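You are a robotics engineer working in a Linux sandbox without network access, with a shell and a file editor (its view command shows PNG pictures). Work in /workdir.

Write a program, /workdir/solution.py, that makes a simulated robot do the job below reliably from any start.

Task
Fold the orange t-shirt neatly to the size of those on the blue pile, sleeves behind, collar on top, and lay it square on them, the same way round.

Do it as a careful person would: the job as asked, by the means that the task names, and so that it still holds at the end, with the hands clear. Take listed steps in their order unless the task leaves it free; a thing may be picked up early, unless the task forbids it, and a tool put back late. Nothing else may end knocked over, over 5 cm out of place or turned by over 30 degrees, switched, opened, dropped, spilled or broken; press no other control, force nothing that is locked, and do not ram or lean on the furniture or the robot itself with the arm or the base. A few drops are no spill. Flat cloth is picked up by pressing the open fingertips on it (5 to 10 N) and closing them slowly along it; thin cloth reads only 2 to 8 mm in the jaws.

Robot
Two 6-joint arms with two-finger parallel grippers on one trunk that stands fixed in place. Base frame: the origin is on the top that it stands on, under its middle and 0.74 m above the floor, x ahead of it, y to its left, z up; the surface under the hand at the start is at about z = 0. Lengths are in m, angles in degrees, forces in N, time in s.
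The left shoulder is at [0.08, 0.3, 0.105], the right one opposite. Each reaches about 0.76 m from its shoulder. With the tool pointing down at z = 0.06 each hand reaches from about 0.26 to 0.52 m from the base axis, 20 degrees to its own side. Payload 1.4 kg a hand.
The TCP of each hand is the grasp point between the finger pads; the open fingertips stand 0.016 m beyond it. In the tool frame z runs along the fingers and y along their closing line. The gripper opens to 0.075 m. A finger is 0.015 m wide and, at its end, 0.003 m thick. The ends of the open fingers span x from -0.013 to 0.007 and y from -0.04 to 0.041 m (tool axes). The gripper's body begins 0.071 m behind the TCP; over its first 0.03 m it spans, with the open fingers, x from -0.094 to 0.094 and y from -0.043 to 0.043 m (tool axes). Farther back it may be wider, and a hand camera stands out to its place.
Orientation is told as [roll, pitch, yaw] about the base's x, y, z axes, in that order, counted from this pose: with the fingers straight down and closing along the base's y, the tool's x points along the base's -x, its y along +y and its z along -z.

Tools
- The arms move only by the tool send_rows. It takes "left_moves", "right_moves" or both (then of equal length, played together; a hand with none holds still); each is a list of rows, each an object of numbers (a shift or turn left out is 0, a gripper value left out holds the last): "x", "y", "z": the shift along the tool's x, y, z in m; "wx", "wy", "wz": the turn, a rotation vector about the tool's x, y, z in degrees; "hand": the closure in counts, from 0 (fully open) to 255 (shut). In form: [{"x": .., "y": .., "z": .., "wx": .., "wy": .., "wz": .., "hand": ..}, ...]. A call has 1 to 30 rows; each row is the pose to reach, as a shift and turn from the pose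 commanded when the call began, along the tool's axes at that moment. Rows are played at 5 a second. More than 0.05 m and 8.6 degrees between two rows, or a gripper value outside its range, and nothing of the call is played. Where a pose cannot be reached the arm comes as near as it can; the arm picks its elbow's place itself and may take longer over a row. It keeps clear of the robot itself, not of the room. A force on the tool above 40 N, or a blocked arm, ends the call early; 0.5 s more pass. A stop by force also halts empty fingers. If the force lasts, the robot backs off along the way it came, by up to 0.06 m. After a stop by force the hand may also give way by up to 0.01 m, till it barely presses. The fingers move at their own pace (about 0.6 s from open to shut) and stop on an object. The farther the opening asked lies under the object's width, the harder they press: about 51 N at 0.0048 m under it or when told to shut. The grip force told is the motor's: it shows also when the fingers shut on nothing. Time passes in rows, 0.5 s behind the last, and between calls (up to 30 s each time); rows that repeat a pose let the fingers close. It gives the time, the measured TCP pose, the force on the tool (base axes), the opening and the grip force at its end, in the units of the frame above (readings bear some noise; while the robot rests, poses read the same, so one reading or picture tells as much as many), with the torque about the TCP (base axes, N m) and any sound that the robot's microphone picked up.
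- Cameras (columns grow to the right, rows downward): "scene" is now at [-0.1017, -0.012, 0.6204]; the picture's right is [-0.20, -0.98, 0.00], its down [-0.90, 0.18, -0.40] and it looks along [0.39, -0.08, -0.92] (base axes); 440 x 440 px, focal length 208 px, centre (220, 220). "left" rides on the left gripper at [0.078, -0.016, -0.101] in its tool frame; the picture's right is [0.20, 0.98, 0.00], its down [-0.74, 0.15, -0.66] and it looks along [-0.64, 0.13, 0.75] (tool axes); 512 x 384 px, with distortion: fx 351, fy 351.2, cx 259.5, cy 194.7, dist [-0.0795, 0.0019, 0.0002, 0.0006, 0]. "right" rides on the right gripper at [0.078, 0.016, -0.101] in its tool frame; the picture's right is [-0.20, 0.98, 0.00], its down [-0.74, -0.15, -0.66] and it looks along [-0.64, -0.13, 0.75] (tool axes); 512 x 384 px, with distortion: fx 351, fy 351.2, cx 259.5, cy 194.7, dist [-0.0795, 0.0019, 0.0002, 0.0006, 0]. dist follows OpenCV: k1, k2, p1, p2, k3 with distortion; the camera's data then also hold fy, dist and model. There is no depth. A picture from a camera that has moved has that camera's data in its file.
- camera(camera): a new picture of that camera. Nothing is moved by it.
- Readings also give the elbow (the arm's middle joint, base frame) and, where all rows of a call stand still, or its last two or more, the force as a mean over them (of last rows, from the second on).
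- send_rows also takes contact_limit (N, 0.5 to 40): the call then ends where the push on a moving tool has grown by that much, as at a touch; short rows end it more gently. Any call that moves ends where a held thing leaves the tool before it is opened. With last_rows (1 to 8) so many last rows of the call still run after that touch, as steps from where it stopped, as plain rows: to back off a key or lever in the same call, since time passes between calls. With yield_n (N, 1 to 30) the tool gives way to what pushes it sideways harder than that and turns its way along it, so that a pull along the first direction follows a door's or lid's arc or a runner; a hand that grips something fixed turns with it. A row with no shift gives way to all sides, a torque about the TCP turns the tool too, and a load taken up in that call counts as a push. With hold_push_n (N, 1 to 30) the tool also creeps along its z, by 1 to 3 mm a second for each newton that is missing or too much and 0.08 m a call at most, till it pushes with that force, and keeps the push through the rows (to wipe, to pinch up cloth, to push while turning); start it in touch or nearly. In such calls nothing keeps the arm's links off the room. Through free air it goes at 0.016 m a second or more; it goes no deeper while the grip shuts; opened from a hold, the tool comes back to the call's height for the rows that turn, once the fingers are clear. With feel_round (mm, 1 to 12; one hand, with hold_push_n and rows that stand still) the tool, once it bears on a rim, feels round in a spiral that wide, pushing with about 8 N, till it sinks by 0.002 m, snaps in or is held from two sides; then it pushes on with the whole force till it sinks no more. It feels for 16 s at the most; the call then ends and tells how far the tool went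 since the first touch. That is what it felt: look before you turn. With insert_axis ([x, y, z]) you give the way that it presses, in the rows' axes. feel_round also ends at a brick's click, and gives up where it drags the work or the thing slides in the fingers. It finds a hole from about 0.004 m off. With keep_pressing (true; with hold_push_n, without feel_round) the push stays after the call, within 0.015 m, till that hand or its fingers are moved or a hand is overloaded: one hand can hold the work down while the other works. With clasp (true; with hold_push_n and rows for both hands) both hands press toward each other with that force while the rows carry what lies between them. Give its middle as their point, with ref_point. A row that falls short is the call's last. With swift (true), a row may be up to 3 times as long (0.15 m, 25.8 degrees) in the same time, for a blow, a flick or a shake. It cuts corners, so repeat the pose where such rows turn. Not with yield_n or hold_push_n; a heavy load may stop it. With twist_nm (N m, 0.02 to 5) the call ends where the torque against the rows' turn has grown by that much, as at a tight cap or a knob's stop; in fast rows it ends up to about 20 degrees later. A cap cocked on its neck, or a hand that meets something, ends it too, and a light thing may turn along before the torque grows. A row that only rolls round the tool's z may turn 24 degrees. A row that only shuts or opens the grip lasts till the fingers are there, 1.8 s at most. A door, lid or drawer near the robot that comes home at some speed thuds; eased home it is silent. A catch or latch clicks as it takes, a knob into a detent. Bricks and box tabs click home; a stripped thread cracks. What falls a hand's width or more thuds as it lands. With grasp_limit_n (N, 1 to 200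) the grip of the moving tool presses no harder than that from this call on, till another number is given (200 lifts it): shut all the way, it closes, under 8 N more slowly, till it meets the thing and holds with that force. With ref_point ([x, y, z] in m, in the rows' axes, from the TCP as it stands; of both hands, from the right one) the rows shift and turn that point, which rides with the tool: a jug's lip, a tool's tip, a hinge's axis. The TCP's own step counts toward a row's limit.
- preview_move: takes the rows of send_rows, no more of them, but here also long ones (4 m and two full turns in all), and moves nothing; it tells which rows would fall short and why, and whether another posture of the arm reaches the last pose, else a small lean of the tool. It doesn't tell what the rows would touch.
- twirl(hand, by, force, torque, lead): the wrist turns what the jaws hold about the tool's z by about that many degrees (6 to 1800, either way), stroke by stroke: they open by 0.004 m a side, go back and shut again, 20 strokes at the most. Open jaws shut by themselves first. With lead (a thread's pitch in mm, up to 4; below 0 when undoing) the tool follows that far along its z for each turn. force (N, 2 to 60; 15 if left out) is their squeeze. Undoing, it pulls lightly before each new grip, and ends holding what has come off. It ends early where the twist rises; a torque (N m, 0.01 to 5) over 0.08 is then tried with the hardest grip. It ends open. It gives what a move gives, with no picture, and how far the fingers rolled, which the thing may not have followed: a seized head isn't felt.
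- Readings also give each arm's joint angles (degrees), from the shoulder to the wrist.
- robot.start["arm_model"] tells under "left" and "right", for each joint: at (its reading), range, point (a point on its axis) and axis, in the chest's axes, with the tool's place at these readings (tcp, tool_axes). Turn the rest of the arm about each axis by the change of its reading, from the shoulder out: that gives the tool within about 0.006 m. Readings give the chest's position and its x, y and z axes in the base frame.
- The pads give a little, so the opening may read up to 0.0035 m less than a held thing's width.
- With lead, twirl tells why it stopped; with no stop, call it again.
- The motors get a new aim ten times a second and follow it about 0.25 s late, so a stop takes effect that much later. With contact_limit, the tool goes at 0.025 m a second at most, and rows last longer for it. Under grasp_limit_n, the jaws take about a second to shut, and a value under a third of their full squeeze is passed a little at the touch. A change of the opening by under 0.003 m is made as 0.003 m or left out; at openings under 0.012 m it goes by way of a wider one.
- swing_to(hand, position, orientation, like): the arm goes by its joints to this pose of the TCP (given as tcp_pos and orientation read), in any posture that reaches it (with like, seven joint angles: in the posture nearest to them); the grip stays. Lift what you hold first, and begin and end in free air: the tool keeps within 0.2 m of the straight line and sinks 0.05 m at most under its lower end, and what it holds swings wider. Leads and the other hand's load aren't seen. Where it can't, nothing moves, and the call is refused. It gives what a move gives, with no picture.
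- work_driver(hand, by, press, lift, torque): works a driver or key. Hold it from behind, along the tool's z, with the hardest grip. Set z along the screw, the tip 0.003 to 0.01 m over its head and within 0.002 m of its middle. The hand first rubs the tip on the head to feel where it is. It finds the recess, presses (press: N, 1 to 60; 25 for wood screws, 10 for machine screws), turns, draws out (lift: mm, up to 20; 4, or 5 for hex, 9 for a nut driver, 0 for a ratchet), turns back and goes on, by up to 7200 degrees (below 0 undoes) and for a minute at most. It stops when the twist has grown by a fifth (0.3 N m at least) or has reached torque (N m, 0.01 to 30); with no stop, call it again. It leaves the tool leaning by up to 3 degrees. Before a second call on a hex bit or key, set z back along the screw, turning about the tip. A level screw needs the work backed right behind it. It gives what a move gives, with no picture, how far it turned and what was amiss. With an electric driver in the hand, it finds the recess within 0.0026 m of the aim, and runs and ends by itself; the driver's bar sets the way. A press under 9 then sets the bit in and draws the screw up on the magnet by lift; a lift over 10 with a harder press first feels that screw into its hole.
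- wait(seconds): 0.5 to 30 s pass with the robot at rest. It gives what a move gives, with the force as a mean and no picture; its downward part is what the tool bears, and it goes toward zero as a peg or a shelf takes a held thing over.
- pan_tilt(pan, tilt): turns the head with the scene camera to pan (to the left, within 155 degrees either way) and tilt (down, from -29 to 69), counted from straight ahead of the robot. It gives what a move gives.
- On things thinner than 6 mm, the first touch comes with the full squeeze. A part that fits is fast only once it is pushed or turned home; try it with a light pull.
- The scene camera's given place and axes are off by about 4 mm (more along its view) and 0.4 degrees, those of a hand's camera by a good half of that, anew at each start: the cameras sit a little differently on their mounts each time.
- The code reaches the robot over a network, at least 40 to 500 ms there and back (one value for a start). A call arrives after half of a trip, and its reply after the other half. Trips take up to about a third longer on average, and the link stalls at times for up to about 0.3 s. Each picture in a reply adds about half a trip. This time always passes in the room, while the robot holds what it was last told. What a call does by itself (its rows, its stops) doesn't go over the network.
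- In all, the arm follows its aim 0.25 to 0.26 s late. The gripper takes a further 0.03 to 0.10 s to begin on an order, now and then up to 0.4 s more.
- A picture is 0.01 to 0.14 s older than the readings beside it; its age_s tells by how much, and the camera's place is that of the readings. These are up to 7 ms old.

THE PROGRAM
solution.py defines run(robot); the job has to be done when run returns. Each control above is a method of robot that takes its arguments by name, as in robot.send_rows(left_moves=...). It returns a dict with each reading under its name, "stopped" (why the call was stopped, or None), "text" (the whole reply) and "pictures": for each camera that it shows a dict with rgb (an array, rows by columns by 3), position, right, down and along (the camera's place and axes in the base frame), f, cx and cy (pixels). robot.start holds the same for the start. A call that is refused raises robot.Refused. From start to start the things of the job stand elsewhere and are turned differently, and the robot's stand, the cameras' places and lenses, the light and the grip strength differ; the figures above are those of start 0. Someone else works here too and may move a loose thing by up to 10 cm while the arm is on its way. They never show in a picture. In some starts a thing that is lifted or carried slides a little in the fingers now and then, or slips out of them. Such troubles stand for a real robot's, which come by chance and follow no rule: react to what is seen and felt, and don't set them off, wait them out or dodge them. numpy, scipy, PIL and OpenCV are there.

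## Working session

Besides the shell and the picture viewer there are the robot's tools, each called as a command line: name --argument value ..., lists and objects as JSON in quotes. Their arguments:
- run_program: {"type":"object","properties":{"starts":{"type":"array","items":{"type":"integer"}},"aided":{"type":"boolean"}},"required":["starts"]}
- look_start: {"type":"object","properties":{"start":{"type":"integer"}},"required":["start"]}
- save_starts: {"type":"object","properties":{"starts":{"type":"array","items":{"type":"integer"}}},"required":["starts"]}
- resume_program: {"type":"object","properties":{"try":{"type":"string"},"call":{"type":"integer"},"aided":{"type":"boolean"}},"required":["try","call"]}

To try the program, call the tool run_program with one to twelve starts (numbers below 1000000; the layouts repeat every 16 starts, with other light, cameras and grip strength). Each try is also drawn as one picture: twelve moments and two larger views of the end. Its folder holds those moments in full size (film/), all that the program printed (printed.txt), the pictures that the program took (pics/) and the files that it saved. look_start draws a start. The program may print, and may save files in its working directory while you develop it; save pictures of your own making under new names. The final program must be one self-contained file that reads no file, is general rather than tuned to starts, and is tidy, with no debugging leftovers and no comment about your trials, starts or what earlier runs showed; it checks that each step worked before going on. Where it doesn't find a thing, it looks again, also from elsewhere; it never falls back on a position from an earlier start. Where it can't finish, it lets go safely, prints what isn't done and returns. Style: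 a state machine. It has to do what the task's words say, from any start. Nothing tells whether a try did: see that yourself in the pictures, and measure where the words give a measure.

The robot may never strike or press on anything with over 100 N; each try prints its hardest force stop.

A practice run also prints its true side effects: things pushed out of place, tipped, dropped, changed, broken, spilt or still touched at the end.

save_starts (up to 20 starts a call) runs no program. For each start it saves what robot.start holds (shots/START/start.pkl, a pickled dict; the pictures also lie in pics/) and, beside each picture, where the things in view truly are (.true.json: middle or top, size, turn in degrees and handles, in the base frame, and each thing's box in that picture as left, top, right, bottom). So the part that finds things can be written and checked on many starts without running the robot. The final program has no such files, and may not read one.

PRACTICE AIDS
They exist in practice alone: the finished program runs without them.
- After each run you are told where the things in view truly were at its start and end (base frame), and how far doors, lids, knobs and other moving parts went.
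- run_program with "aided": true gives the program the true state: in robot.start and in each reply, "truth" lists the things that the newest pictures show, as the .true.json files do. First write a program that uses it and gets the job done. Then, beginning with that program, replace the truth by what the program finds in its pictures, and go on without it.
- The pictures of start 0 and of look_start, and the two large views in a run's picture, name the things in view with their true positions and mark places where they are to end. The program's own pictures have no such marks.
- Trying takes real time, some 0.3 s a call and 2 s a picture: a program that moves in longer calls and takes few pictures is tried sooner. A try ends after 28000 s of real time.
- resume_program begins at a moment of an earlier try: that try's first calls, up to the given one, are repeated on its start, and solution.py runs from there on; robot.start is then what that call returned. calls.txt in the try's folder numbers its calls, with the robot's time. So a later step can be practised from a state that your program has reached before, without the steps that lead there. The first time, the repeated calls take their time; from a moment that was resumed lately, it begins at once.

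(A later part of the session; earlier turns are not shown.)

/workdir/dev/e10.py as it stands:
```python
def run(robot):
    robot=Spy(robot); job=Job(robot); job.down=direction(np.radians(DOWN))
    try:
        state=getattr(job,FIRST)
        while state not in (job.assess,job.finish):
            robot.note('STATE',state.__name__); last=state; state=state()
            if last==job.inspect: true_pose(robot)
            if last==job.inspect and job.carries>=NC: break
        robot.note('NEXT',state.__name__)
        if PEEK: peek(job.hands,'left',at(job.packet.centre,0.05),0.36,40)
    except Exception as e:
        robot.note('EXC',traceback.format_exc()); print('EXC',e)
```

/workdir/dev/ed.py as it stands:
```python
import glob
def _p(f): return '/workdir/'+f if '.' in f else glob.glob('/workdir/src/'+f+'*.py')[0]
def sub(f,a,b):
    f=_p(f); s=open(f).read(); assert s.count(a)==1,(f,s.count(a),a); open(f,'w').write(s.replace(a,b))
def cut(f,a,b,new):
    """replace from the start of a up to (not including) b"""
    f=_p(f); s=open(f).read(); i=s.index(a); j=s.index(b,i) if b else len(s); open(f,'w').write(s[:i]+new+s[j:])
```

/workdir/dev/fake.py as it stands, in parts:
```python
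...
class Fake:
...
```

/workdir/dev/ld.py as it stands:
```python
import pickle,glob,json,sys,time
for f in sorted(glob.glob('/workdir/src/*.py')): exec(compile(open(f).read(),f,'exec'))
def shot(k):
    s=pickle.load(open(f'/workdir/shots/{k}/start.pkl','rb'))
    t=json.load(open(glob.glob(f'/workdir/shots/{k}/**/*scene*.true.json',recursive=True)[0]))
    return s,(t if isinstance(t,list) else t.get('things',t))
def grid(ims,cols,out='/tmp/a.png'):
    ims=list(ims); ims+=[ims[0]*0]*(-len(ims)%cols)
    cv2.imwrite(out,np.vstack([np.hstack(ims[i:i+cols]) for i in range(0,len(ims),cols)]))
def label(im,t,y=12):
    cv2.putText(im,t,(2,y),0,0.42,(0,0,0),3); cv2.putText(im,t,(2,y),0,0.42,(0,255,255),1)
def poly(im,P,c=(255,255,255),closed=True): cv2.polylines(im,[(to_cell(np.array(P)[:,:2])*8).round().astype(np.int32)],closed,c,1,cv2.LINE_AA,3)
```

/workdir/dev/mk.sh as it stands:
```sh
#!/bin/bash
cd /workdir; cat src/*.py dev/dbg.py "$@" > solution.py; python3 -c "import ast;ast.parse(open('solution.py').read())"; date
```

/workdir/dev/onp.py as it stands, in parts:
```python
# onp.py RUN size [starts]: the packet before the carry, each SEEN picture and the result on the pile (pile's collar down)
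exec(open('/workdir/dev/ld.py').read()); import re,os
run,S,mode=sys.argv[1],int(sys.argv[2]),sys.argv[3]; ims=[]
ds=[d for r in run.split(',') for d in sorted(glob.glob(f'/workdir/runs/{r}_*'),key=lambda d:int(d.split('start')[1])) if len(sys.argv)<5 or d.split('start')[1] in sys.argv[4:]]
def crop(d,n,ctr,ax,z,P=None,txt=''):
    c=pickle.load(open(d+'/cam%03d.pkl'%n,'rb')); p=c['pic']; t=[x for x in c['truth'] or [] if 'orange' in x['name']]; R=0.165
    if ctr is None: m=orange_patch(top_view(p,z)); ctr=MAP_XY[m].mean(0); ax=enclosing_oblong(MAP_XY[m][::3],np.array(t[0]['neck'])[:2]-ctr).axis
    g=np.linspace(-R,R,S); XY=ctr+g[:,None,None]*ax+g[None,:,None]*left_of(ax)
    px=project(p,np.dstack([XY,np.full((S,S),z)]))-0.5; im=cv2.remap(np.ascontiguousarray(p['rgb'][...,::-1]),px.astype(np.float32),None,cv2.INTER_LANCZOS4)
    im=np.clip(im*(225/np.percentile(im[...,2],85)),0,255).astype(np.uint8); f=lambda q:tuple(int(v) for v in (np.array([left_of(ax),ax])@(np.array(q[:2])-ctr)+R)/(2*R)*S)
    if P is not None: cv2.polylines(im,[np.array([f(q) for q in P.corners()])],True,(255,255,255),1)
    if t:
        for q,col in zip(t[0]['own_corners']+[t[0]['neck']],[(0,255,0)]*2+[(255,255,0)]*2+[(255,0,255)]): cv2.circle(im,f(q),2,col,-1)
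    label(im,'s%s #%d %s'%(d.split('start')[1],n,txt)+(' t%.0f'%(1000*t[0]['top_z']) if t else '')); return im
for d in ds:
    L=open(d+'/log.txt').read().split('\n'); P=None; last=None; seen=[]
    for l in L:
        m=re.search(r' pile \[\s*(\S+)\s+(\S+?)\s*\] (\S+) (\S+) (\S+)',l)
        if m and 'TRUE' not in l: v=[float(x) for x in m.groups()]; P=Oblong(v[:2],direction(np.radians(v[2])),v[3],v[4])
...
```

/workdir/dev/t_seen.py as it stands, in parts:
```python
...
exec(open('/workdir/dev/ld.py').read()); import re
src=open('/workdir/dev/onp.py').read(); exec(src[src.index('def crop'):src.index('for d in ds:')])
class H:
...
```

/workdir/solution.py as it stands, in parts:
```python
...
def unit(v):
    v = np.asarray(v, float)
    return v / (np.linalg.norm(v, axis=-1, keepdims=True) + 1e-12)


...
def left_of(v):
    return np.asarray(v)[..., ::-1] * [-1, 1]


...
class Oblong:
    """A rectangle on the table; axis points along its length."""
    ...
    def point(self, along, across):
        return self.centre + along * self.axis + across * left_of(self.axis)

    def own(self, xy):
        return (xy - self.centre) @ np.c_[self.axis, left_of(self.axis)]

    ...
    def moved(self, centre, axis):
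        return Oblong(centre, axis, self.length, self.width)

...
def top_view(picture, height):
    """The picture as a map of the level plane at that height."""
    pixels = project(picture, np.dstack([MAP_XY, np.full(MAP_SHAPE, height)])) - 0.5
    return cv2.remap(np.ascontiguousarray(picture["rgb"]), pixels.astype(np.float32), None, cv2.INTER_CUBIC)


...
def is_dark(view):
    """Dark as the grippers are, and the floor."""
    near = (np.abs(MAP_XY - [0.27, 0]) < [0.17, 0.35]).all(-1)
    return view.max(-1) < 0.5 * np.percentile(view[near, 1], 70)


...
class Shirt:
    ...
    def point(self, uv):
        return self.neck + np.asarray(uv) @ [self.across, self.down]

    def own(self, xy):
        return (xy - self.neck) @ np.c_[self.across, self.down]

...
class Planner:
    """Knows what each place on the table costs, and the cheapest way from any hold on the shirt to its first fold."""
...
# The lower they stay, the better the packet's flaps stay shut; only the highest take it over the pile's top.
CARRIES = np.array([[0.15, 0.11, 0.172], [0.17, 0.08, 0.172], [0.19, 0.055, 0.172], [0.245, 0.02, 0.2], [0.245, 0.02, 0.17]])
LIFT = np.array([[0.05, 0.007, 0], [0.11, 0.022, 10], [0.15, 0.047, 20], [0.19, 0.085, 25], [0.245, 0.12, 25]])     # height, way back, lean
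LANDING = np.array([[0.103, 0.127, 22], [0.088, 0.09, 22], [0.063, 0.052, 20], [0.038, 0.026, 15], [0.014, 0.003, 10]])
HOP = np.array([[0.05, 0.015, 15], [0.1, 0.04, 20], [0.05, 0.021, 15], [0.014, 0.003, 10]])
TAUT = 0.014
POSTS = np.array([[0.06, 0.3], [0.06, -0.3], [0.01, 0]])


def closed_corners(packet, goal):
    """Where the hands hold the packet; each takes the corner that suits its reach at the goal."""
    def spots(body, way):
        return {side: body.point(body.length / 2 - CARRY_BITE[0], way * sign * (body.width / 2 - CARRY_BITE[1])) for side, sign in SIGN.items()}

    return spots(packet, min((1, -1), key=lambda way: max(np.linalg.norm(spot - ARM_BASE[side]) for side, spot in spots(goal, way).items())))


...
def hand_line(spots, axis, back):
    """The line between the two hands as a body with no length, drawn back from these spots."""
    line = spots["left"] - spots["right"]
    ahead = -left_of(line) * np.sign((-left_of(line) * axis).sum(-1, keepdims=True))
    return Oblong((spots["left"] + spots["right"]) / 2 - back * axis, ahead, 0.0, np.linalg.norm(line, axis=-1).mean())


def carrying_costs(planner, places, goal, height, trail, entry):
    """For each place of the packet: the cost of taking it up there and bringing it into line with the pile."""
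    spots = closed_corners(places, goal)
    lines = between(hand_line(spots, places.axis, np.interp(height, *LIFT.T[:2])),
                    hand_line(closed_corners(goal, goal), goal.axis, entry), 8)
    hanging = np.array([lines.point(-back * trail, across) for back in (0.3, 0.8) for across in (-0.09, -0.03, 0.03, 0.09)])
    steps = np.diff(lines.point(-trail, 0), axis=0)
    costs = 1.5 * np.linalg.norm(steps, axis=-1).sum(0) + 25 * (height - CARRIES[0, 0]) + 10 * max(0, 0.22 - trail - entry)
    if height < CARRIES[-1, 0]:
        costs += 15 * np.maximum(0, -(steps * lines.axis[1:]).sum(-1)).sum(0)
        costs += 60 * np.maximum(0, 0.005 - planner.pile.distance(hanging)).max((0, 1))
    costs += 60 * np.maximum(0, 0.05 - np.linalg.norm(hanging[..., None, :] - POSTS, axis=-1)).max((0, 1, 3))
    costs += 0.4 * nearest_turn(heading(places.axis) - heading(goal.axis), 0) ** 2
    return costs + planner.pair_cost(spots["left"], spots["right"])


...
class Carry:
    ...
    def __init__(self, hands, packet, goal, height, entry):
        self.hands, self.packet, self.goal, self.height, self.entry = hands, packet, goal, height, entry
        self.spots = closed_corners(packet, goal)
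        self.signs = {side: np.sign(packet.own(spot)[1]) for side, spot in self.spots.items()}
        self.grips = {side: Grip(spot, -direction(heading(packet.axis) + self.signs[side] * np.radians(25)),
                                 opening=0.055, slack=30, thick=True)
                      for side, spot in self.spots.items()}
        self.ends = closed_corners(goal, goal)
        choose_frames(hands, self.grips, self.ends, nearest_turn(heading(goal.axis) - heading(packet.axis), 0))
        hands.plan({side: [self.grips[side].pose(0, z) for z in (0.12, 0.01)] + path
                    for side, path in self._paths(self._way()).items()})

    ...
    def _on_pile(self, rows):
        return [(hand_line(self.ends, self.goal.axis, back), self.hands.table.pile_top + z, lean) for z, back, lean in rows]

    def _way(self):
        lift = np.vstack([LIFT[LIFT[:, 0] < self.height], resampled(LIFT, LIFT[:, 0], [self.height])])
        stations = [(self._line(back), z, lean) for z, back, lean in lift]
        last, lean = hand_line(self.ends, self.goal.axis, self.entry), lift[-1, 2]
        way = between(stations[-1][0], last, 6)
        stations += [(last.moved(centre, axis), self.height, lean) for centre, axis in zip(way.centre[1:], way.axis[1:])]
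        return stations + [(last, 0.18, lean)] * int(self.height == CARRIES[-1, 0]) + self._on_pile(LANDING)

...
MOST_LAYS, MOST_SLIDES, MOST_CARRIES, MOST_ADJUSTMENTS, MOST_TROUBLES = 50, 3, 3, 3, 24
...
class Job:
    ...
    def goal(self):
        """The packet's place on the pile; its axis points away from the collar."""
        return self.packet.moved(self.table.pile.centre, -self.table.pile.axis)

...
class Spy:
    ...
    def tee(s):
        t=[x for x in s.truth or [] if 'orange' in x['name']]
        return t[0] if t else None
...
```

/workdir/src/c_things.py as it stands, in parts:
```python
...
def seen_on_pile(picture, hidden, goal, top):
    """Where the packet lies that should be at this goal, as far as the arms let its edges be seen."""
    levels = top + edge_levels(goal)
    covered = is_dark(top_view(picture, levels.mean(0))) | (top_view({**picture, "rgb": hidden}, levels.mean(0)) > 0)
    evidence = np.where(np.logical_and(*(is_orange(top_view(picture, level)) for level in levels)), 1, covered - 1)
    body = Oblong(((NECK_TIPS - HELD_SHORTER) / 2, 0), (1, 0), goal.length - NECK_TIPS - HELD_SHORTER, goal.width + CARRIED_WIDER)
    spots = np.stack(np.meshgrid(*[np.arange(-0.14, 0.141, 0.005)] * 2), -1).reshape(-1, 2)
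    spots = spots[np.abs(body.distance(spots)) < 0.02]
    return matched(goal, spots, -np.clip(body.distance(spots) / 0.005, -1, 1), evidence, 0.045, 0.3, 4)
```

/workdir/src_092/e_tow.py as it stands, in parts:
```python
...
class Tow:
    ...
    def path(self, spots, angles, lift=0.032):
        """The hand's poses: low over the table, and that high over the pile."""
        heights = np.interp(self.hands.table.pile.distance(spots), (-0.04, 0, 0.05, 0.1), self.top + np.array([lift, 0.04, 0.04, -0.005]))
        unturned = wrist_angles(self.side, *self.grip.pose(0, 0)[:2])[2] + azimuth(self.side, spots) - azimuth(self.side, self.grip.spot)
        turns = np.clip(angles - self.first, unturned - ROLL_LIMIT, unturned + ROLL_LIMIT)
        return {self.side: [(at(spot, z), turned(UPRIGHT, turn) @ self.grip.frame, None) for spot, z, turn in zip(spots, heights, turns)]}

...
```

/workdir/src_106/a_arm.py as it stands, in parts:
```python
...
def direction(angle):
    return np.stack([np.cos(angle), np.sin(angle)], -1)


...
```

View /tmp/a.png

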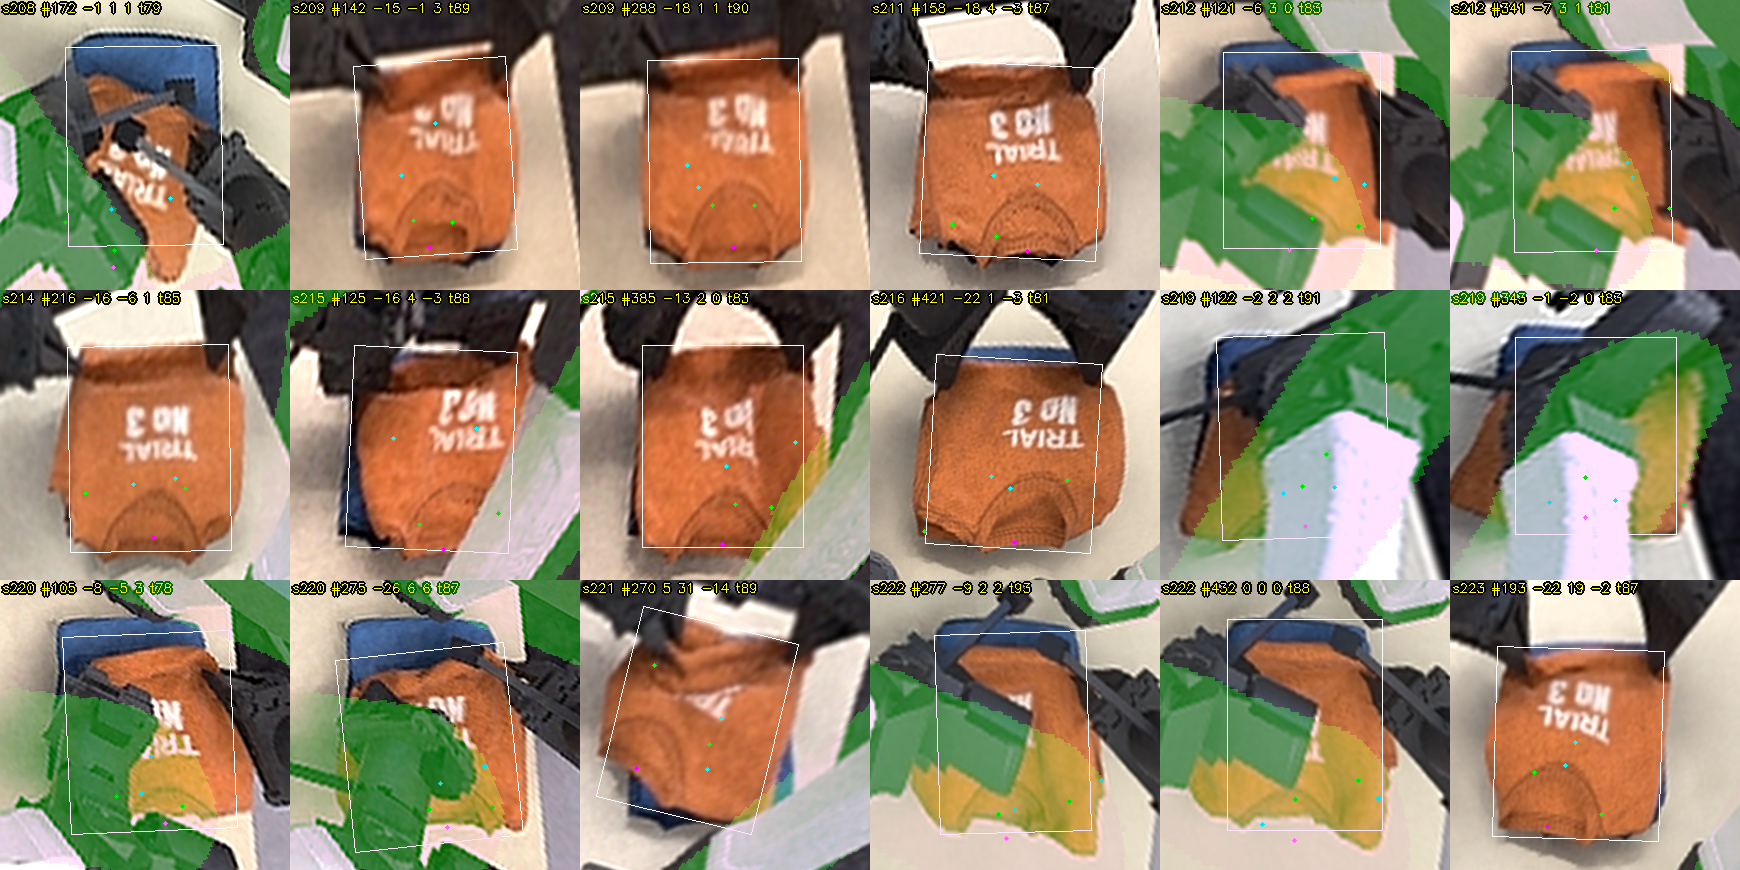

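```bash
cd /workdir; cat > /tmp/e.py <<'E'
exec(open('/workdir/dev/ed.py').read())
sub('c_things','''    covered = is_dark(top_view(picture, levels.mean(0))) | (top_view({**picture, "rgb": hidden}, levels.mean(0)) > 0)
''','''    view, arms = top_view(picture, levels.mean(0)), top_view({**picture, "rgb": hidden}, levels.mean(0))
    covered = (is_dark(view) | (arms > 0)) & (view[..., 0] > 0.6 * view[..., 2])
''')
sub('c_things',"0.045, 0.3, 4)","0.045, 0.3, 3)")
sub('e_tocarry','''TAUT = 0.014
''','''TAUT = 0.014
GATHERED = 0.012                            # the pinch draws the closed end in by this much
''')
sub('e_tocarry','''        self.ends = closed_corners(goal, goal)
''','''        self.ends = closed_corners(goal.moved(goal.point(GATHERED, 0), goal.axis), goal)
''')
sub('e_tocarry','''hand_line(closed_corners(goal, goal), goal.axis, entry), 8)''','''hand_line(closed_corners(goal, goal), goal.axis, entry - GATHERED), 8)''')
sub('e_tocarry','''[[0.15, 0.11, 0.172], [0.17, 0.08, 0.172], [0.19, 0.055, 0.172], [0.245, 0.02, 0.2], [0.245, 0.02, 0.17]]''','''[[0.15, 0.11, 0.19], [0.17, 0.08, 0.19], [0.19, 0.055, 0.19], [0.245, 0.02, 0.22], [0.245, 0.02, 0.19]]''')
sub('e_tocarry','''0.22 - trail - entry''','''0.24 - trail - entry''')
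sub('e_tocarry','''[[0.103, 0.127, 22], [0.088, 0.09, 22]''','''[[0.103, 0.135, 22], [0.088, 0.09, 22]''')
sub('e_tocarry','''        return stations + [(last, 0.18, lean)] * int(self.height == CARRIES[-1, 0]) + self._on_pile(LANDING)''','''        return stations + [(last, np.clip(self.height, 0.14, 0.18), 22)] + self._on_pile(LANDING)''')
E
python3 /tmp/e.py; cat > dev/e11.py <<'E'
Planner._fold_lay=lambda s:None; Planner._routes=lambda s:(None,None); Planner.loose_lay=lambda s,a:(None,None)
_flap=None
def flaps(robot):
    t=robot.tee()
    if not t or 'corners' not in t: return
    c=np.array(t['corners'])[:,:2]; n=np.array(t['neck'])[:2]; k=np.argsort(-np.linalg.norm(c-n,axis=1))[:2]; o=c[k].mean(0); ax=left_of(unit(c[k[0]]-c[k[1]])); ax*=np.sign(ax@(o-n)); P=Oblong(o,ax,1,1)
    f=lambda q:' '.join('(%4.0f %4.0f)'%tuple(1000*v) for v in sorted(list(P.own(np.array(q)[:,:2])),key=lambda v:-v[1]))
    print('w%3.0f open %s hem %s sleeve %s neck %s'%(1000*np.linalg.norm(c[k[0]]-c[k[1]]),f(np.delete(c,k,0)),f(t['own_corners'][:2]),f(t['own_corners'][2:]),f([n])))
_tp=true_pose
def true_pose(robot): _tp(robot); flaps(robot)
_note=Spy.note
def note(s,*a):
    _note(s,*a)
    if a[0] in('CARRY','SEEN','TRUE mid','COLLAR','NEXT','no carry') or str(a[0]).startswith(('PACKET','EXC')): print('t%.0f'%s.clock,*a)
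Spy.note=note
E
cat > /tmp/p.py <<'E'
DOWN=-62; FIRST='inspect'; PEEK=False; NC=1; MOST_SLIDES=0
CARRIES=np.array([[0.10,0.15,0.215],[0.245,0.02,0.19]])
_cc=carrying_costs
def carrying_costs(planner, places, goal, height, trail, entry): return _cc(planner, places, goal, height, trail, entry)+100*(height>0.2)
E
dev/mk.sh dev/e8.py dev/e10.py dev/e11.py /tmp/p.py; cat > dev/t_res.py <<'E'
# t_res.py RUNDIR CALL: solution.py against a fake robot that shows that call's picture (checks for planning faults)
import sys,os,pickle,runpy; sys.path.insert(0,'/workdir/dev')
from fake import Fake
d='/workdir/runs/'+sys.argv[1]; st=int(d.split('start')[1])%16; os.makedirs('/tmp/fk_start%d_r'%st,exist_ok=True); os.chdir('/tmp/fk_start%d_r'%st)
g=runpy.run_path('/workdir/solution.py'); G=g['run'].__globals__; G['sighted']=lambda h,s,spot,*a:spot
f=Fake(st,[d+'/cam%03d.pkl'%int(sys.argv[2])]); f.start['truth']=pickle.load(open(f.pics[0],'rb'))['truth']; G['run'](f); print('clock',f.r['clock'])
E
time python3 dev/t_res.py 106_start220 96
```

```text
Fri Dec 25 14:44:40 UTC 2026
t1 PACKET 0.224 x 0.189 fill 0.97 over 0.009 print True miss 0.454 off [-0.054  0.326] turn -53
t1 CARRY 0 [ 0.279 -0.012] 120.0 z [0.1   0.15  0.215] cost 1.7 (carry 1.7, as is 1.7) tilts [21, 9] tries 0
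t1 TRUE mid [-0.037  0.323] turn -56 size 0.204 x 0.172 neck [-0.086  0.391] top 0.042 pile [0.261, 0.311] -95.0
w187 open (-208   74) (-201  -82) hem (-156   23) (-175  -28) sleeve (-108   -1) (-111  -28) neck (-186   -6)
t17 SEEN [-0.006  0.014] 3
t17 TRUE mid [-0.037  0.323] turn -56 size 0.204 x 0.172 neck [-0.086  0.391] top 0.042 pile [0.261, 0.311] -95.0
w187 open (-208   74) (-201  -82) hem (-156   23) (-175  -28) sleeve (-108   -1) (-111  -28) neck (-186   -6)
t20 SEEN [-0.008  0.02 ] 0
t20 TRUE mid [-0.037  0.323] turn -56 size 0.204 x 0.172 neck [-0.086  0.391] top 0.042 pile [0.261, 0.311] -95.0
w187 open (-208   74) (-201  -82) hem (-156   23) (-175  -28) sleeve (-108   -1) (-111  -28) neck (-186   -6)
t28 SEEN [-0.009  0.013] 1
t28 TRUE mid [-0.037  0.323] turn -56 size 0.204 x 0.172 neck [-0.086  0.391] top 0.042 pile [0.261, 0.311] -95.0
w187 open (-208   74) (-201  -82) hem (-156   23) (-175  -28) sleeve (-108   -1) (-111  -28) neck (-186   -6)
t32 PACKET 0.206 x 0.211 fill 0.97 over 0.009 print True miss 0.382 off [-0.057  0.316] turn 34
t32 CARRY 0 [ 0.283 -0.003] -152.0 z [0.1   0.15  0.215] cost 4.5 (carry 4.5, as is 4.5) tilts [16, 9] tries 0
t32 TRUE mid [-0.037  0.323] turn -56 size 0.204 x 0.172 neck [-0.086  0.391] top 0.042 pile [0.261, 0.311] -95.0
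w187 open (-208   74) (-201  -82) hem (-156   23) (-175  -28) sleeve (-108   -1) (-111  -28) neck (-186   -6)
t32 NEXT carry
clock 32.4
real	0m14.920s
user	0m13.633s
sys	0m2.005s
```

resume_program --try "106_start220" --call 96 --aided true

```text
start 220: the program ran to its end; ended at 264 s after 19 calls; force stops 0; side effects: none; picture: runs/107_start220/film.png
truly, at the start (base frame, m): orange t-shirt middle [0.205, -0.067, 0.028], its own corners (two of the hem, then the upper outer ends) [[0.141, -0.052, 0.002], [0.174, -0.138, 0.002], [0.205, -0.164, 0.001], [0.157, 0.013, 0.001]], the middle of its top edge [0.306, -0.084, 0.002], 20% lying open; folded blue t-shirt middle [0.261, 0.311, 0.031], turned -95.0 degrees; folded blue t-shirt middle [0.271, 0.31, 0.01], turned -97.0 degrees
truly, at the end (base frame, m): orange t-shirt middle [0.241, 0.325, 0.053], its own corners (two of the hem, then the upper outer ends) [[0.328, 0.351, 0.052], [0.305, 0.291, 0.049], [0.281, 0.346, 0.054], [0.258, 0.322, 0.05]], the middle of its top edge [0.358, 0.32, 0.043], 30% lying open; folded blue t-shirt middle [0.257, 0.317, 0.031], turned -86.0 degrees; folded blue t-shirt middle [0.268, 0.314, 0.01], turned -94.0 degrees
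t222 PACKET 0.224 x 0.190 fill 0.97 over 0.011 print True miss 0.456 off [-0.05   0.326] turn -54
t222 CARRY 0 [ 0.278 -0.012] 120.0 z [0.1   0.15  0.215] cost 1.8 (carry 1.8, as is 1.8) tilts [21, 9] tries 0
t222 TRUE mid [-0.037  0.323] turn -56 size 0.204 x 0.172 neck [-0.086  0.391] top 0.042 pile [0.261, 0.311] -95.0
w187 open (-208   74) (-201  -82) hem (-156   23) (-175  -28) sleeve (-108   -1) (-111  -28) neck (-186   -6)
t252 SEEN [0.001 0.007] 4
t252 TRUE mid [ 0.005 -0.006] turn -6 size 0.194 x 0.170 neck [-0.106  0.004] top 0.079 pile [0.259, 0.319] -86.0
w133 open (-197  103) (-190 -104) hem (-157   29) (-176  -30) sleeve (-108    1) (-130  -24) neck (-208   -3)
t257 SEEN [0.004 0.005] 3
t257 TRUE mid [ 0.009 -0.008] turn -8 size 0.194 x 0.170 neck [-0.102  0.006] top 0.079 pile [0.259, 0.319] -86.0
w132 open (-194  109) (-194  -99) hem (-156   34) (-177  -27) sleeve (-108    4) (-130  -21) neck (-208    4)
t263 PACKET 0.225 x 0.205 fill 0.94 over 0.009 print True miss 0.026 off [ 0.006 -0.008] turn 5
t263 TRUE mid [ 0.006 -0.007] turn -7 size 0.189 x 0.193 neck [-0.101  0.004] top 0.079 pile [0.257, 0.317] -86.0
w178 open (-192  102) (-185 -106) hem (-151   29) (-170  -33) sleeve (-102    0) (-124  -25) neck (-202   -3)
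t263 NEXT assess
```

```bash
cd /workdir; ls runs/107_start220 runs/107_start220/film; grep -v "^#" runs/107_start220/log.txt | cut -c1-170; grep -E "shift|held|touch" runs/107_start220/log.txt; cat > dev/res.py <<'E'
# res.py size RUN...: before, SEEN and result of resumed carries
exec(open('/workdir/dev/ld.py').read()); import re,os
src=open('/workdir/dev/onp.py').read(); exec(src[src.index('def crop'):src.index('for d in ds:')])
S=int(sys.argv[1]); ims=[]
for r in sys.argv[2:]:
  for d in sorted(glob.glob(f'/workdir/runs/{r}_*')):
    seen=False
    for l in open(d+'/log.txt').read().split('\n'):
        m=re.search(r' pile \[\s*(\S+)\s+(\S+?)\s*\] (\S+) (\S+) (\S+)',l)
        if m and 'TRUE' not in l: v=[float(x) for x in m.groups()]; P=Oblong(v[:2],direction(np.radians(v[2])),v[3],v[4])
        if ' SEEN ' in l and not seen: seen=True; ims.append(crop(d,int(l[1:].split()[0]),P.centre,P.axis,0.056,P,r+' seen'))
        if ' PACKET ' in l and seen: ims.append(crop(d,int(l[1:].split()[0]),P.centre,P.axis,0.056,P,r))
grid(ims,min(len(ims),1780//S//2*2))
E
python3 dev/res.py 360 107
```

```text
runs/107_start220:
calls.txt
cam005.pkl
cam008.pkl
cam009.pkl
cam014.pkl
cam016.pkl
cam019.pkl
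film
film.png
log.txt
pics
printed.txt
solution.py
t005_packet.jpg
t019_packet.jpg

runs/107_start220/film:
00_0s.png
01_42s.png
02_61s.png
03_78s.png
04_96s.png
05_114s.png
06_138s.png
07_165s.png
08_198s.png
09_223s.png
10_252s.png
11_264s.png
  1 send_rows t218.3 w1 L [0.3819, 0.3074, 0.3426] F[0.1, 0.4, 1.5] w0.0748 g0 R [0.3827, -0.3118, 0.3438] F[0.2, -0.7, -0.9] w0.0749 g0 n=1
  2 swing_to t219.5 w2 R [0.3836, -0.3093, 0.3449] F[-2.1, -1.1, -3.1] w0.0749 g0
  3 swing_to t220.7 w2 L [0.3836, 0.3094, 0.3439] F[-1.9, -1.2, -1.8] w0.0748 g0
  4 pan_tilt t222.1 w3
  5 camera t222.1 w4 scene oc [[0.327, -0.066, 0.01], [0.273, -0.074, 0.007], [0.297, -0.01, 0.02], [0.272, -0.02, 0.009]] neck [0.313, -0.086, 0.004] open 0.27 top 0.042
  6 send_rows t230.8 w13 L [0.2966, 0.1212, 0.0795] F[1.2, -0.2, 2.2] w0.0548 g0 R [0.152, 0.0327, 0.0817] F[1.6, 8.4, 1.8] w0.0549 g0 n=6
  7 send_rows t232.3 w16 L [0.3028, 0.1182, 0.0425] F[-6.1, 1.4, -1.2] w0.0548 g0 R [0.1518, 0.0296, 0.0475] F[-1.3, 0.3, 1.7] w0.0549 g0 n=3
  8 camera t232.3 w18 left oc [[0.327, -0.066, 0.01], [0.273, -0.074, 0.007], [0.297, -0.009, 0.02], [0.272, -0.02, 0.009]] neck [0.313, -0.086, 0.004] open 0.27 top 0.04
  9 camera t232.3 w22 right oc [[0.327, -0.066, 0.01], [0.273, -0.074, 0.007], [0.297, -0.009, 0.02], [0.272, -0.02, 0.009]] neck [0.313, -0.086, 0.004] open 0.27 top 0.0
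  10 send_rows t236.4 w35 L [0.2929, 0.1136, 0.0255] F[5.1, -0.4, 14.5] w0.0546 g0 R [0.1391, 0.0483, 0.0246] F[1.8, 4.4, 10.5] w0.0549 g0 n=8
  11 send_rows t240.7 w63 L [0.2959, 0.0859, 0.0343] F[-3.9, 2.2, -3.1] w0.0067 g44 R [0.1646, 0.0385, 0.0344] F[-0.1, 2.2, -0.7] w0.0085 g5 n=16
  12 send_rows t248.1 w112 L [0.2825, 0.3866, 0.1505] F[1.3, 1.9, 1.4] w0.0063 g42 R [0.2626, 0.2446, 0.147] F[3.8, 16.2, 3.0] w0.0058 g46 n=30
  13 send_rows t251.7 w139 L [0.1848, 0.39, 0.0746] F[4.4, -2.9, 7.0] w0.0062 g42 R [0.1707, 0.2672, 0.0888] F[0.8, -0.7, 3.8] w0.0058 g46 n=13
  14 camera t251.7 w143 scene oc [[0.334, 0.351, 0.053], [0.313, 0.292, 0.049], [0.288, 0.347, 0.054], [0.265, 0.323, 0.05]] neck [0.365, 0.322, 0.043] open 0.27 top 0.07
  15 send_rows t257.2 w182 L [0.1824, 0.3937, 0.0732] F[-1.7, -0.9, 6.4] w0.0062 g42 R [0.1663, 0.2725, 0.0882] F[2.5, 5.4, 3.7] w0.0057 g45 n=11
  16 camera t257.2 w187 scene oc [[0.331, 0.352, 0.052], [0.307, 0.292, 0.049], [0.284, 0.348, 0.054], [0.261, 0.324, 0.05]] neck [0.361, 0.32, 0.043] open 0.28 top 0.079
  17 send_rows t260.5 w207 L [0.1751, 0.3898, 0.141] F[-4.6, 2.0, -5.5] w0.0602 g0 R [0.174, 0.2319, 0.122] F[3.6, 9.9, 0.3] w0.0596 g0 n=4
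  18 send_rows t263.2 w209 L [0.384, 0.311, 0.3437] F[-4.7, 0.6, -6.7] w0.0750 g0 R [0.3808, -0.3021, 0.344] F[-2.4, -0.4, -7.5] w0.0746 g0 n=8
  19 camera t263.2 w210 scene oc [[0.328, 0.351, 0.052], [0.305, 0.291, 0.049], [0.281, 0.346, 0.054], [0.258, 0.322, 0.05]] neck [0.358, 0.32, 0.043] open 0.3 top 0.079
#8 t232 shift left [-0.008 -0.006] fit 0.94 lag [ 0.001  -0.0009  0.0001] tilt 22
#9 t232 shift right [-0.014  0.02 ] fit 0.90 lag [ 0.0023 -0.0005 -0.0037] tilt 9
#10 t236 touch {'left': ([-0.0013, -0.0004, -0.0186], 14.5), 'right': ([0.0021, 0.0006, -0.0168], 10.5)}
#11 t241 held {'left': 0.0067, 'right': 0.0085}
```

View /tmp/a.png

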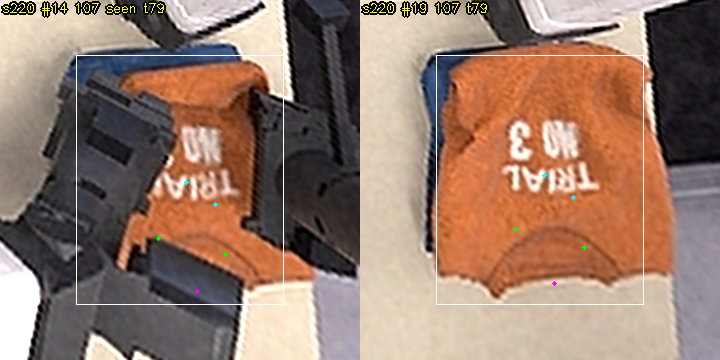

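View /workdir/runs/107_start220/film.png

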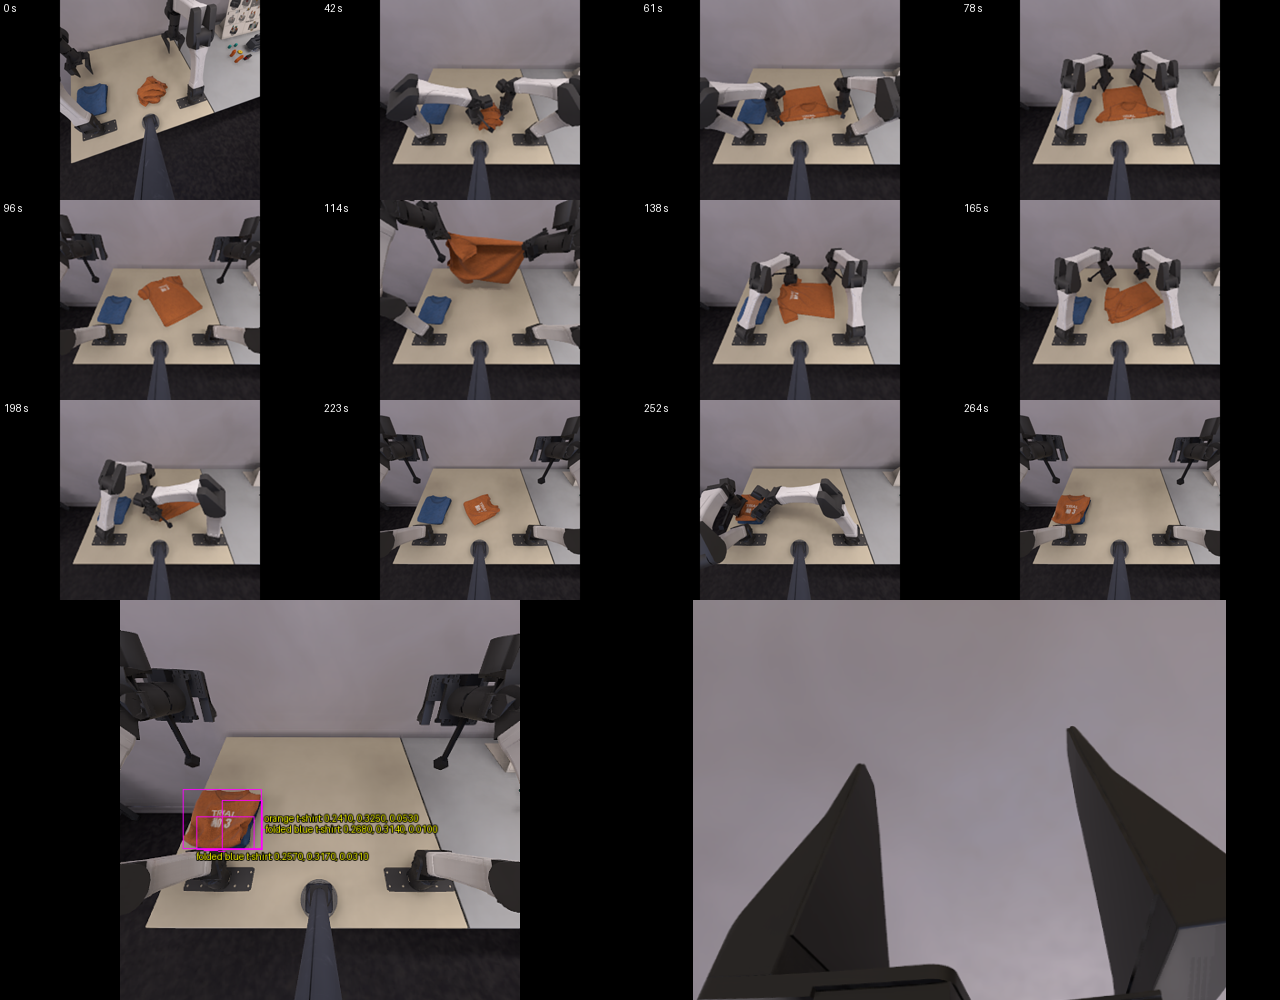

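```bash
cd /workdir; awk '$1>=113 && $1<=133 || /^#1(1[3-9]|2|3[0-3])/' runs/106_start219/log.txt | cut -c1-150 | grep -v camera; echo;  awk '$1>=334 && $1<=351' runs/106_start219/log.txt | cut -c1-150| grep -v camera; for d in runs/106_*; do echo $d $(grep -m1 -o "pile \[.*" <(grep TRUE $d/log.txt)) "|" $(python3 - <<E
import pickle,glob
c=pickle.load(open(sorted(glob.glob('$d/cam*.pkl'))[0],'rb')); print([(t['centre'][:2],t['yaw']) for t in c['truth'] if 'blue' in t['name']][:1])
E
); done
```

```text
#12 t43 held {'right': 0.0025}
#113 t218 PACKET 0.216 x 0.193 fill 0.96 over 0.012 print True miss 0.359 off [-0.187  0.255] turn 47
#113 t218 COLLAR 0.006
#113 t218 CARRY 0 [ 0.286 -0.043] 121.0 z [0.15  0.11  0.172] cost 1.5 (carry 1.5, as is 1.5) tilts [21, 13] tries 0
#113 t218 STATE carry
  114 send_rows t224.1 w1172 L [0.3087, 0.0874, 0.0858] F[0.8, -0.1, 1.7] w0.0550 g0 R [0.1641, -0.0059, 0.086] F[0.8, 6.4, 3.0] w0.0550 g0 n=5 | stop
  115 send_rows t225.2 w1175 L [0.3105, 0.0862, 0.0453] F[-6.0, 3.1, -1.2] w0.0550 g0 R [0.1631, -0.0041, 0.0447] F[0.5, 0.8, 1.9] w0.0550 g0 n=2 | st
#116 t225 shift left [0.004 0.006] fit 0.94 lag [ 0.0002 -0.0014 -0.0027] tilt 22
#117 t225 shift right [-0.01   0.024] fit 0.86 lag [-0.0006 -0.0003 -0.0014] tilt 13
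  118 send_rows t227.7 w1197 L [0.3154, 0.0891, 0.0225] F[8.1, -3.5, 8.0] w0.0547 g0 R [0.1522, 0.0188, 0.0258] F[0.4, 3.8, 13.7] w0.0547 g0 n=5 | sto
#118 t228 touch {'left': ([-0.0007, 0.0011, -0.0159], 8.0), 'right': ([-0.0, 0.0007, -0.0185], 13.7)}
  119 send_rows t231.0 w1237 L [0.3154, 0.0631, 0.0339] F[-2.3, 2.3, -1.2] w0.0053 g49 R [0.1746, 0.0054, 0.0349] F[-0.5, 0.9, -1.3] w0.0057 g51 n=10 
#119 t231 held {'left': 0.0053, 'right': 0.0057}
  120 send_rows t238.6 w1325 L [0.6411, 0.0249, 0.1404] F[11.2, 0.2, 2.4] w0.0046 g45 R [0.484, 0.0664, 0.1452] F[9.3, 6.7, 1.6] w0.0057 g50 n=30 | st
  121 send_rows t240.9 w1362 L [0.6731, 0.1223, 0.0719] F[9.4, -0.7, 2.5] w0.0046 g45 R [0.5174, 0.1663, 0.0936] F[7.7, 5.5, 4.8] w0.0055 g50 n=8 | st
#122 t241 SEEN [0.017 0.034] -5
#122 t241 TRUE mid [-0.036  0.01 ] turn 5 size 0.182 x 0.189 neck [-0.124 -0.001] top 0.091 pile [0.594, 0.087] 160.0
  123 send_rows t245.0 w1422 L [0.7017, 0.1204, 0.0669] F[-15.9, 0.1, -0.4] w0.0046 g45 R [0.5481, 0.1584, 0.0928] F[7.3, 4.6, 4.7] w0.0055 g50 n=12 |
#124 t245 SEEN [0.014 0.031] -9
#124 t245 TRUE mid [-0.034 -0.016] turn -1 size 0.183 x 0.184 neck [-0.124 -0.021] top 0.091 pile [0.597, 0.091] 159.0
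  125 send_rows t249.7 w1497 L [0.7243, 0.1231, 0.0686] F[-18.2, 4.6, -0.1] w0.0046 g45 R [0.5659, 0.1539, 0.0933] F[7.9, 6.8, 4.5] w0.0055 g49 n=16 |
#126 t250 SEEN [0.009 0.018] -26
#126 t250 TRUE mid [-0.025 -0.04 ] turn -1 size 0.176 x 0.200 neck [-0.129 -0.042] top 0.083 pile [0.597, 0.091] 159.0
  127 send_rows t254.4 w1565 L [0.7335, 0.135, 0.0659] F[8.8, -1.9, 1.3] w0.0046 g44 R [0.5775, 0.1461, 0.1085] F[-10.2, -13.6, 0.0] w0.0055 g50 n=16 
#127 t254 TROUBLE a move ended early: it fell short
#127 t254 STATE recover
  128 send_rows t255.8 w1586 L [0.7479, 0.1468, 0.0751] F[2.6, -0.3, 0.4] w0.0745 g0 R [0.5666, 0.1574, 0.1015] F[-0.6, -0.9, 1.7] w0.0745 g0 n=3 | st
#128 t256 TROUBLE the left hand cannot reach [0.741 0.122 0.025]
#128 t256 STATE recover
  129 send_rows t257.1 w1602 L [0.7476, 0.1469, 0.075] F[1.3, -0.5, 0.1] w0.0745 g0 R [0.5666, 0.1571, 0.1014] F[-1.6, -2.5, 1.7] w0.0745 g0 n=3 | sto
#129 t257 STATE inspect
  130 send_rows t258.5 w1618 L [0.7406, 0.1467, 0.1426] F[-8.9, 1.8, -2.8] w0.0745 g0 R [0.5622, 0.1522, 0.1126] F[4.0, 2.8, -0.8] w0.0745 g0 n=3 | st
  131 swing_to t260.4 w1635 L [0.3869, 0.3086, 0.3482] F[0.5, -1.9, 1.2] w0.0745 g0
  132 swing_to t262.2 w1644 R [0.3855, -0.3091, 0.3499] F[3.7, -0.6, 7.1] w0.0745 g0
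#133 t262 PACKET 0.220 x 0.141 fill 0.79 over 0.012 print False miss 0.070 off [-0.013 -0.036] turn -7
#133 t262 COLLAR 0.028
#133 t262 STATE assess

  335 send_rows t670.5 w3479 L [0.3804, 0.033, 0.0829] F[7.2, -3.5, 2.4] w0.0552 g0 R [0.2136, -0.015, 0.0821] F[-0.4, 5.1, 2.8] w0.0547 g0 n=5 | stop
  336 send_rows t671.6 w3485 L [0.3845, 0.0292, 0.0445] F[-5.8, 3.5, -2.2] w0.0552 g0 R [0.2164, -0.0138, 0.0431] F[-2.1, -1.2, 2.6] w0.0547 g0 n=2 | 
  339 send_rows t674.5 w3522 L [0.393, 0.0325, 0.0213] F[-2.6, 0.9, 2.9] w0.0552 g0 R [0.2211, 0.0082, 0.0328] F[-3.5, -3.1, 19.2] w0.0543 g0 n=7 | st
  340 send_rows t677.6 w3561 L [0.386, 0.0138, 0.0396] F[-3.5, 3.5, -0.3] w0.0078 g6 R [0.2421, -0.0049, 0.0371] F[-0.2, 0.0, -0.7] w0.0062 g42 n=11 |
  341 send_rows t685.3 w3674 L [0.6691, 0.0361, 0.1304] F[14.6, -2.0, 0.0] w0.0051 g53 R [0.5178, 0.08, 0.1404] F[13.0, 10.6, 3.8] w0.0057 g41 n=30 | 
  342 send_rows t688.0 w3774 L [0.701, 0.133, 0.0714] F[-5.9, 1.1, 0.2] w0.0048 g54 R [0.5476, 0.1834, 0.0916] F[4.9, 2.9, 3.6] w0.0055 g39 n=10 | sto
  344 send_rows t692.8 w3963 L [0.6786, 0.1403, 0.0741] F[-17.0, 1.2, -2.3] w0.0048 g53 R [0.5312, 0.2034, 0.0888] F[11.8, 9.7, 3.7] w0.0055 g39 n=16 
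  346 send_rows t698.2 w4204 L [0.713, 0.1236, 0.0739] F[8.0, -1.0, 2.3] w0.0048 g53 R [0.5658, 0.1904, 0.0901] F[-0.8, -3.3, 3.6] w0.0055 g38 n=19 | 
  348 send_rows t702.5 w4289 L [0.6971, 0.1392, 0.072] F[-3.9, 0.8, 1.9] w0.0048 g53 R [0.5591, 0.2157, 0.0875] F[-1.4, -3.6, 3.5] w0.0055 g38 n=14 | 
  349 send_rows t704.6 w4311 L [0.6757, 0.1719, 0.1127] F[-0.3, -0.3, -1.6] w0.0598 g0 R [0.5149, 0.2017, 0.1158] F[3.3, 2.4, 0.0] w0.0603 g0 n=4 | st
  350 send_rows t706.8 w4313 L [0.3864, 0.3102, 0.3539] F[-0.3, 1.8, -1.2] w0.0747 g0 R [0.3905, -0.3121, 0.3424] F[-3.6, 1.9, -7.5] w0.0750 g0 n=6 | 
runs/106_start208 pile [0.266, 0.237] -60.0 | [([0.266, 0.238], -60.0)]
runs/106_start209 pile [0.404, -0.183] 81.0 | [([0.404, -0.183], 81.0)]
runs/106_start211 pile [0.352, -0.151] 81.0 | [([0.352, -0.151], 81.0)]
runs/106_start212 pile [0.247, 0.321] -88.0 | [([0.247, 0.321], -88.0)]
runs/106_start214 pile [0.35, -0.287] 64.0 | [([0.347, -0.284], 66.0)]
runs/106_start215 pile [0.353, -0.302] 95.0 | [([0.353, -0.303], 95.0)]
runs/106_start216 pile [0.227, -0.108] 109.0 | [([0.226, -0.108], 109.0)]
runs/106_start219 pile [0.594, 0.087] 160.0 | [([0.587, 0.073], 165.0)]
runs/106_start220 pile [0.257, 0.312] -95.0 | [([0.261, 0.311], -95.0)]
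runs/106_start221 pile [0.277, -0.289] 109.0 | [([0.277, -0.289], 109.0)]
runs/106_start222 pile [0.263, 0.251] -84.0 | [([0.263, 0.251], -84.0)]
runs/106_start223 pile [0.286, -0.184] 89.0 | [([0.286, -0.184], 89.0)]
```

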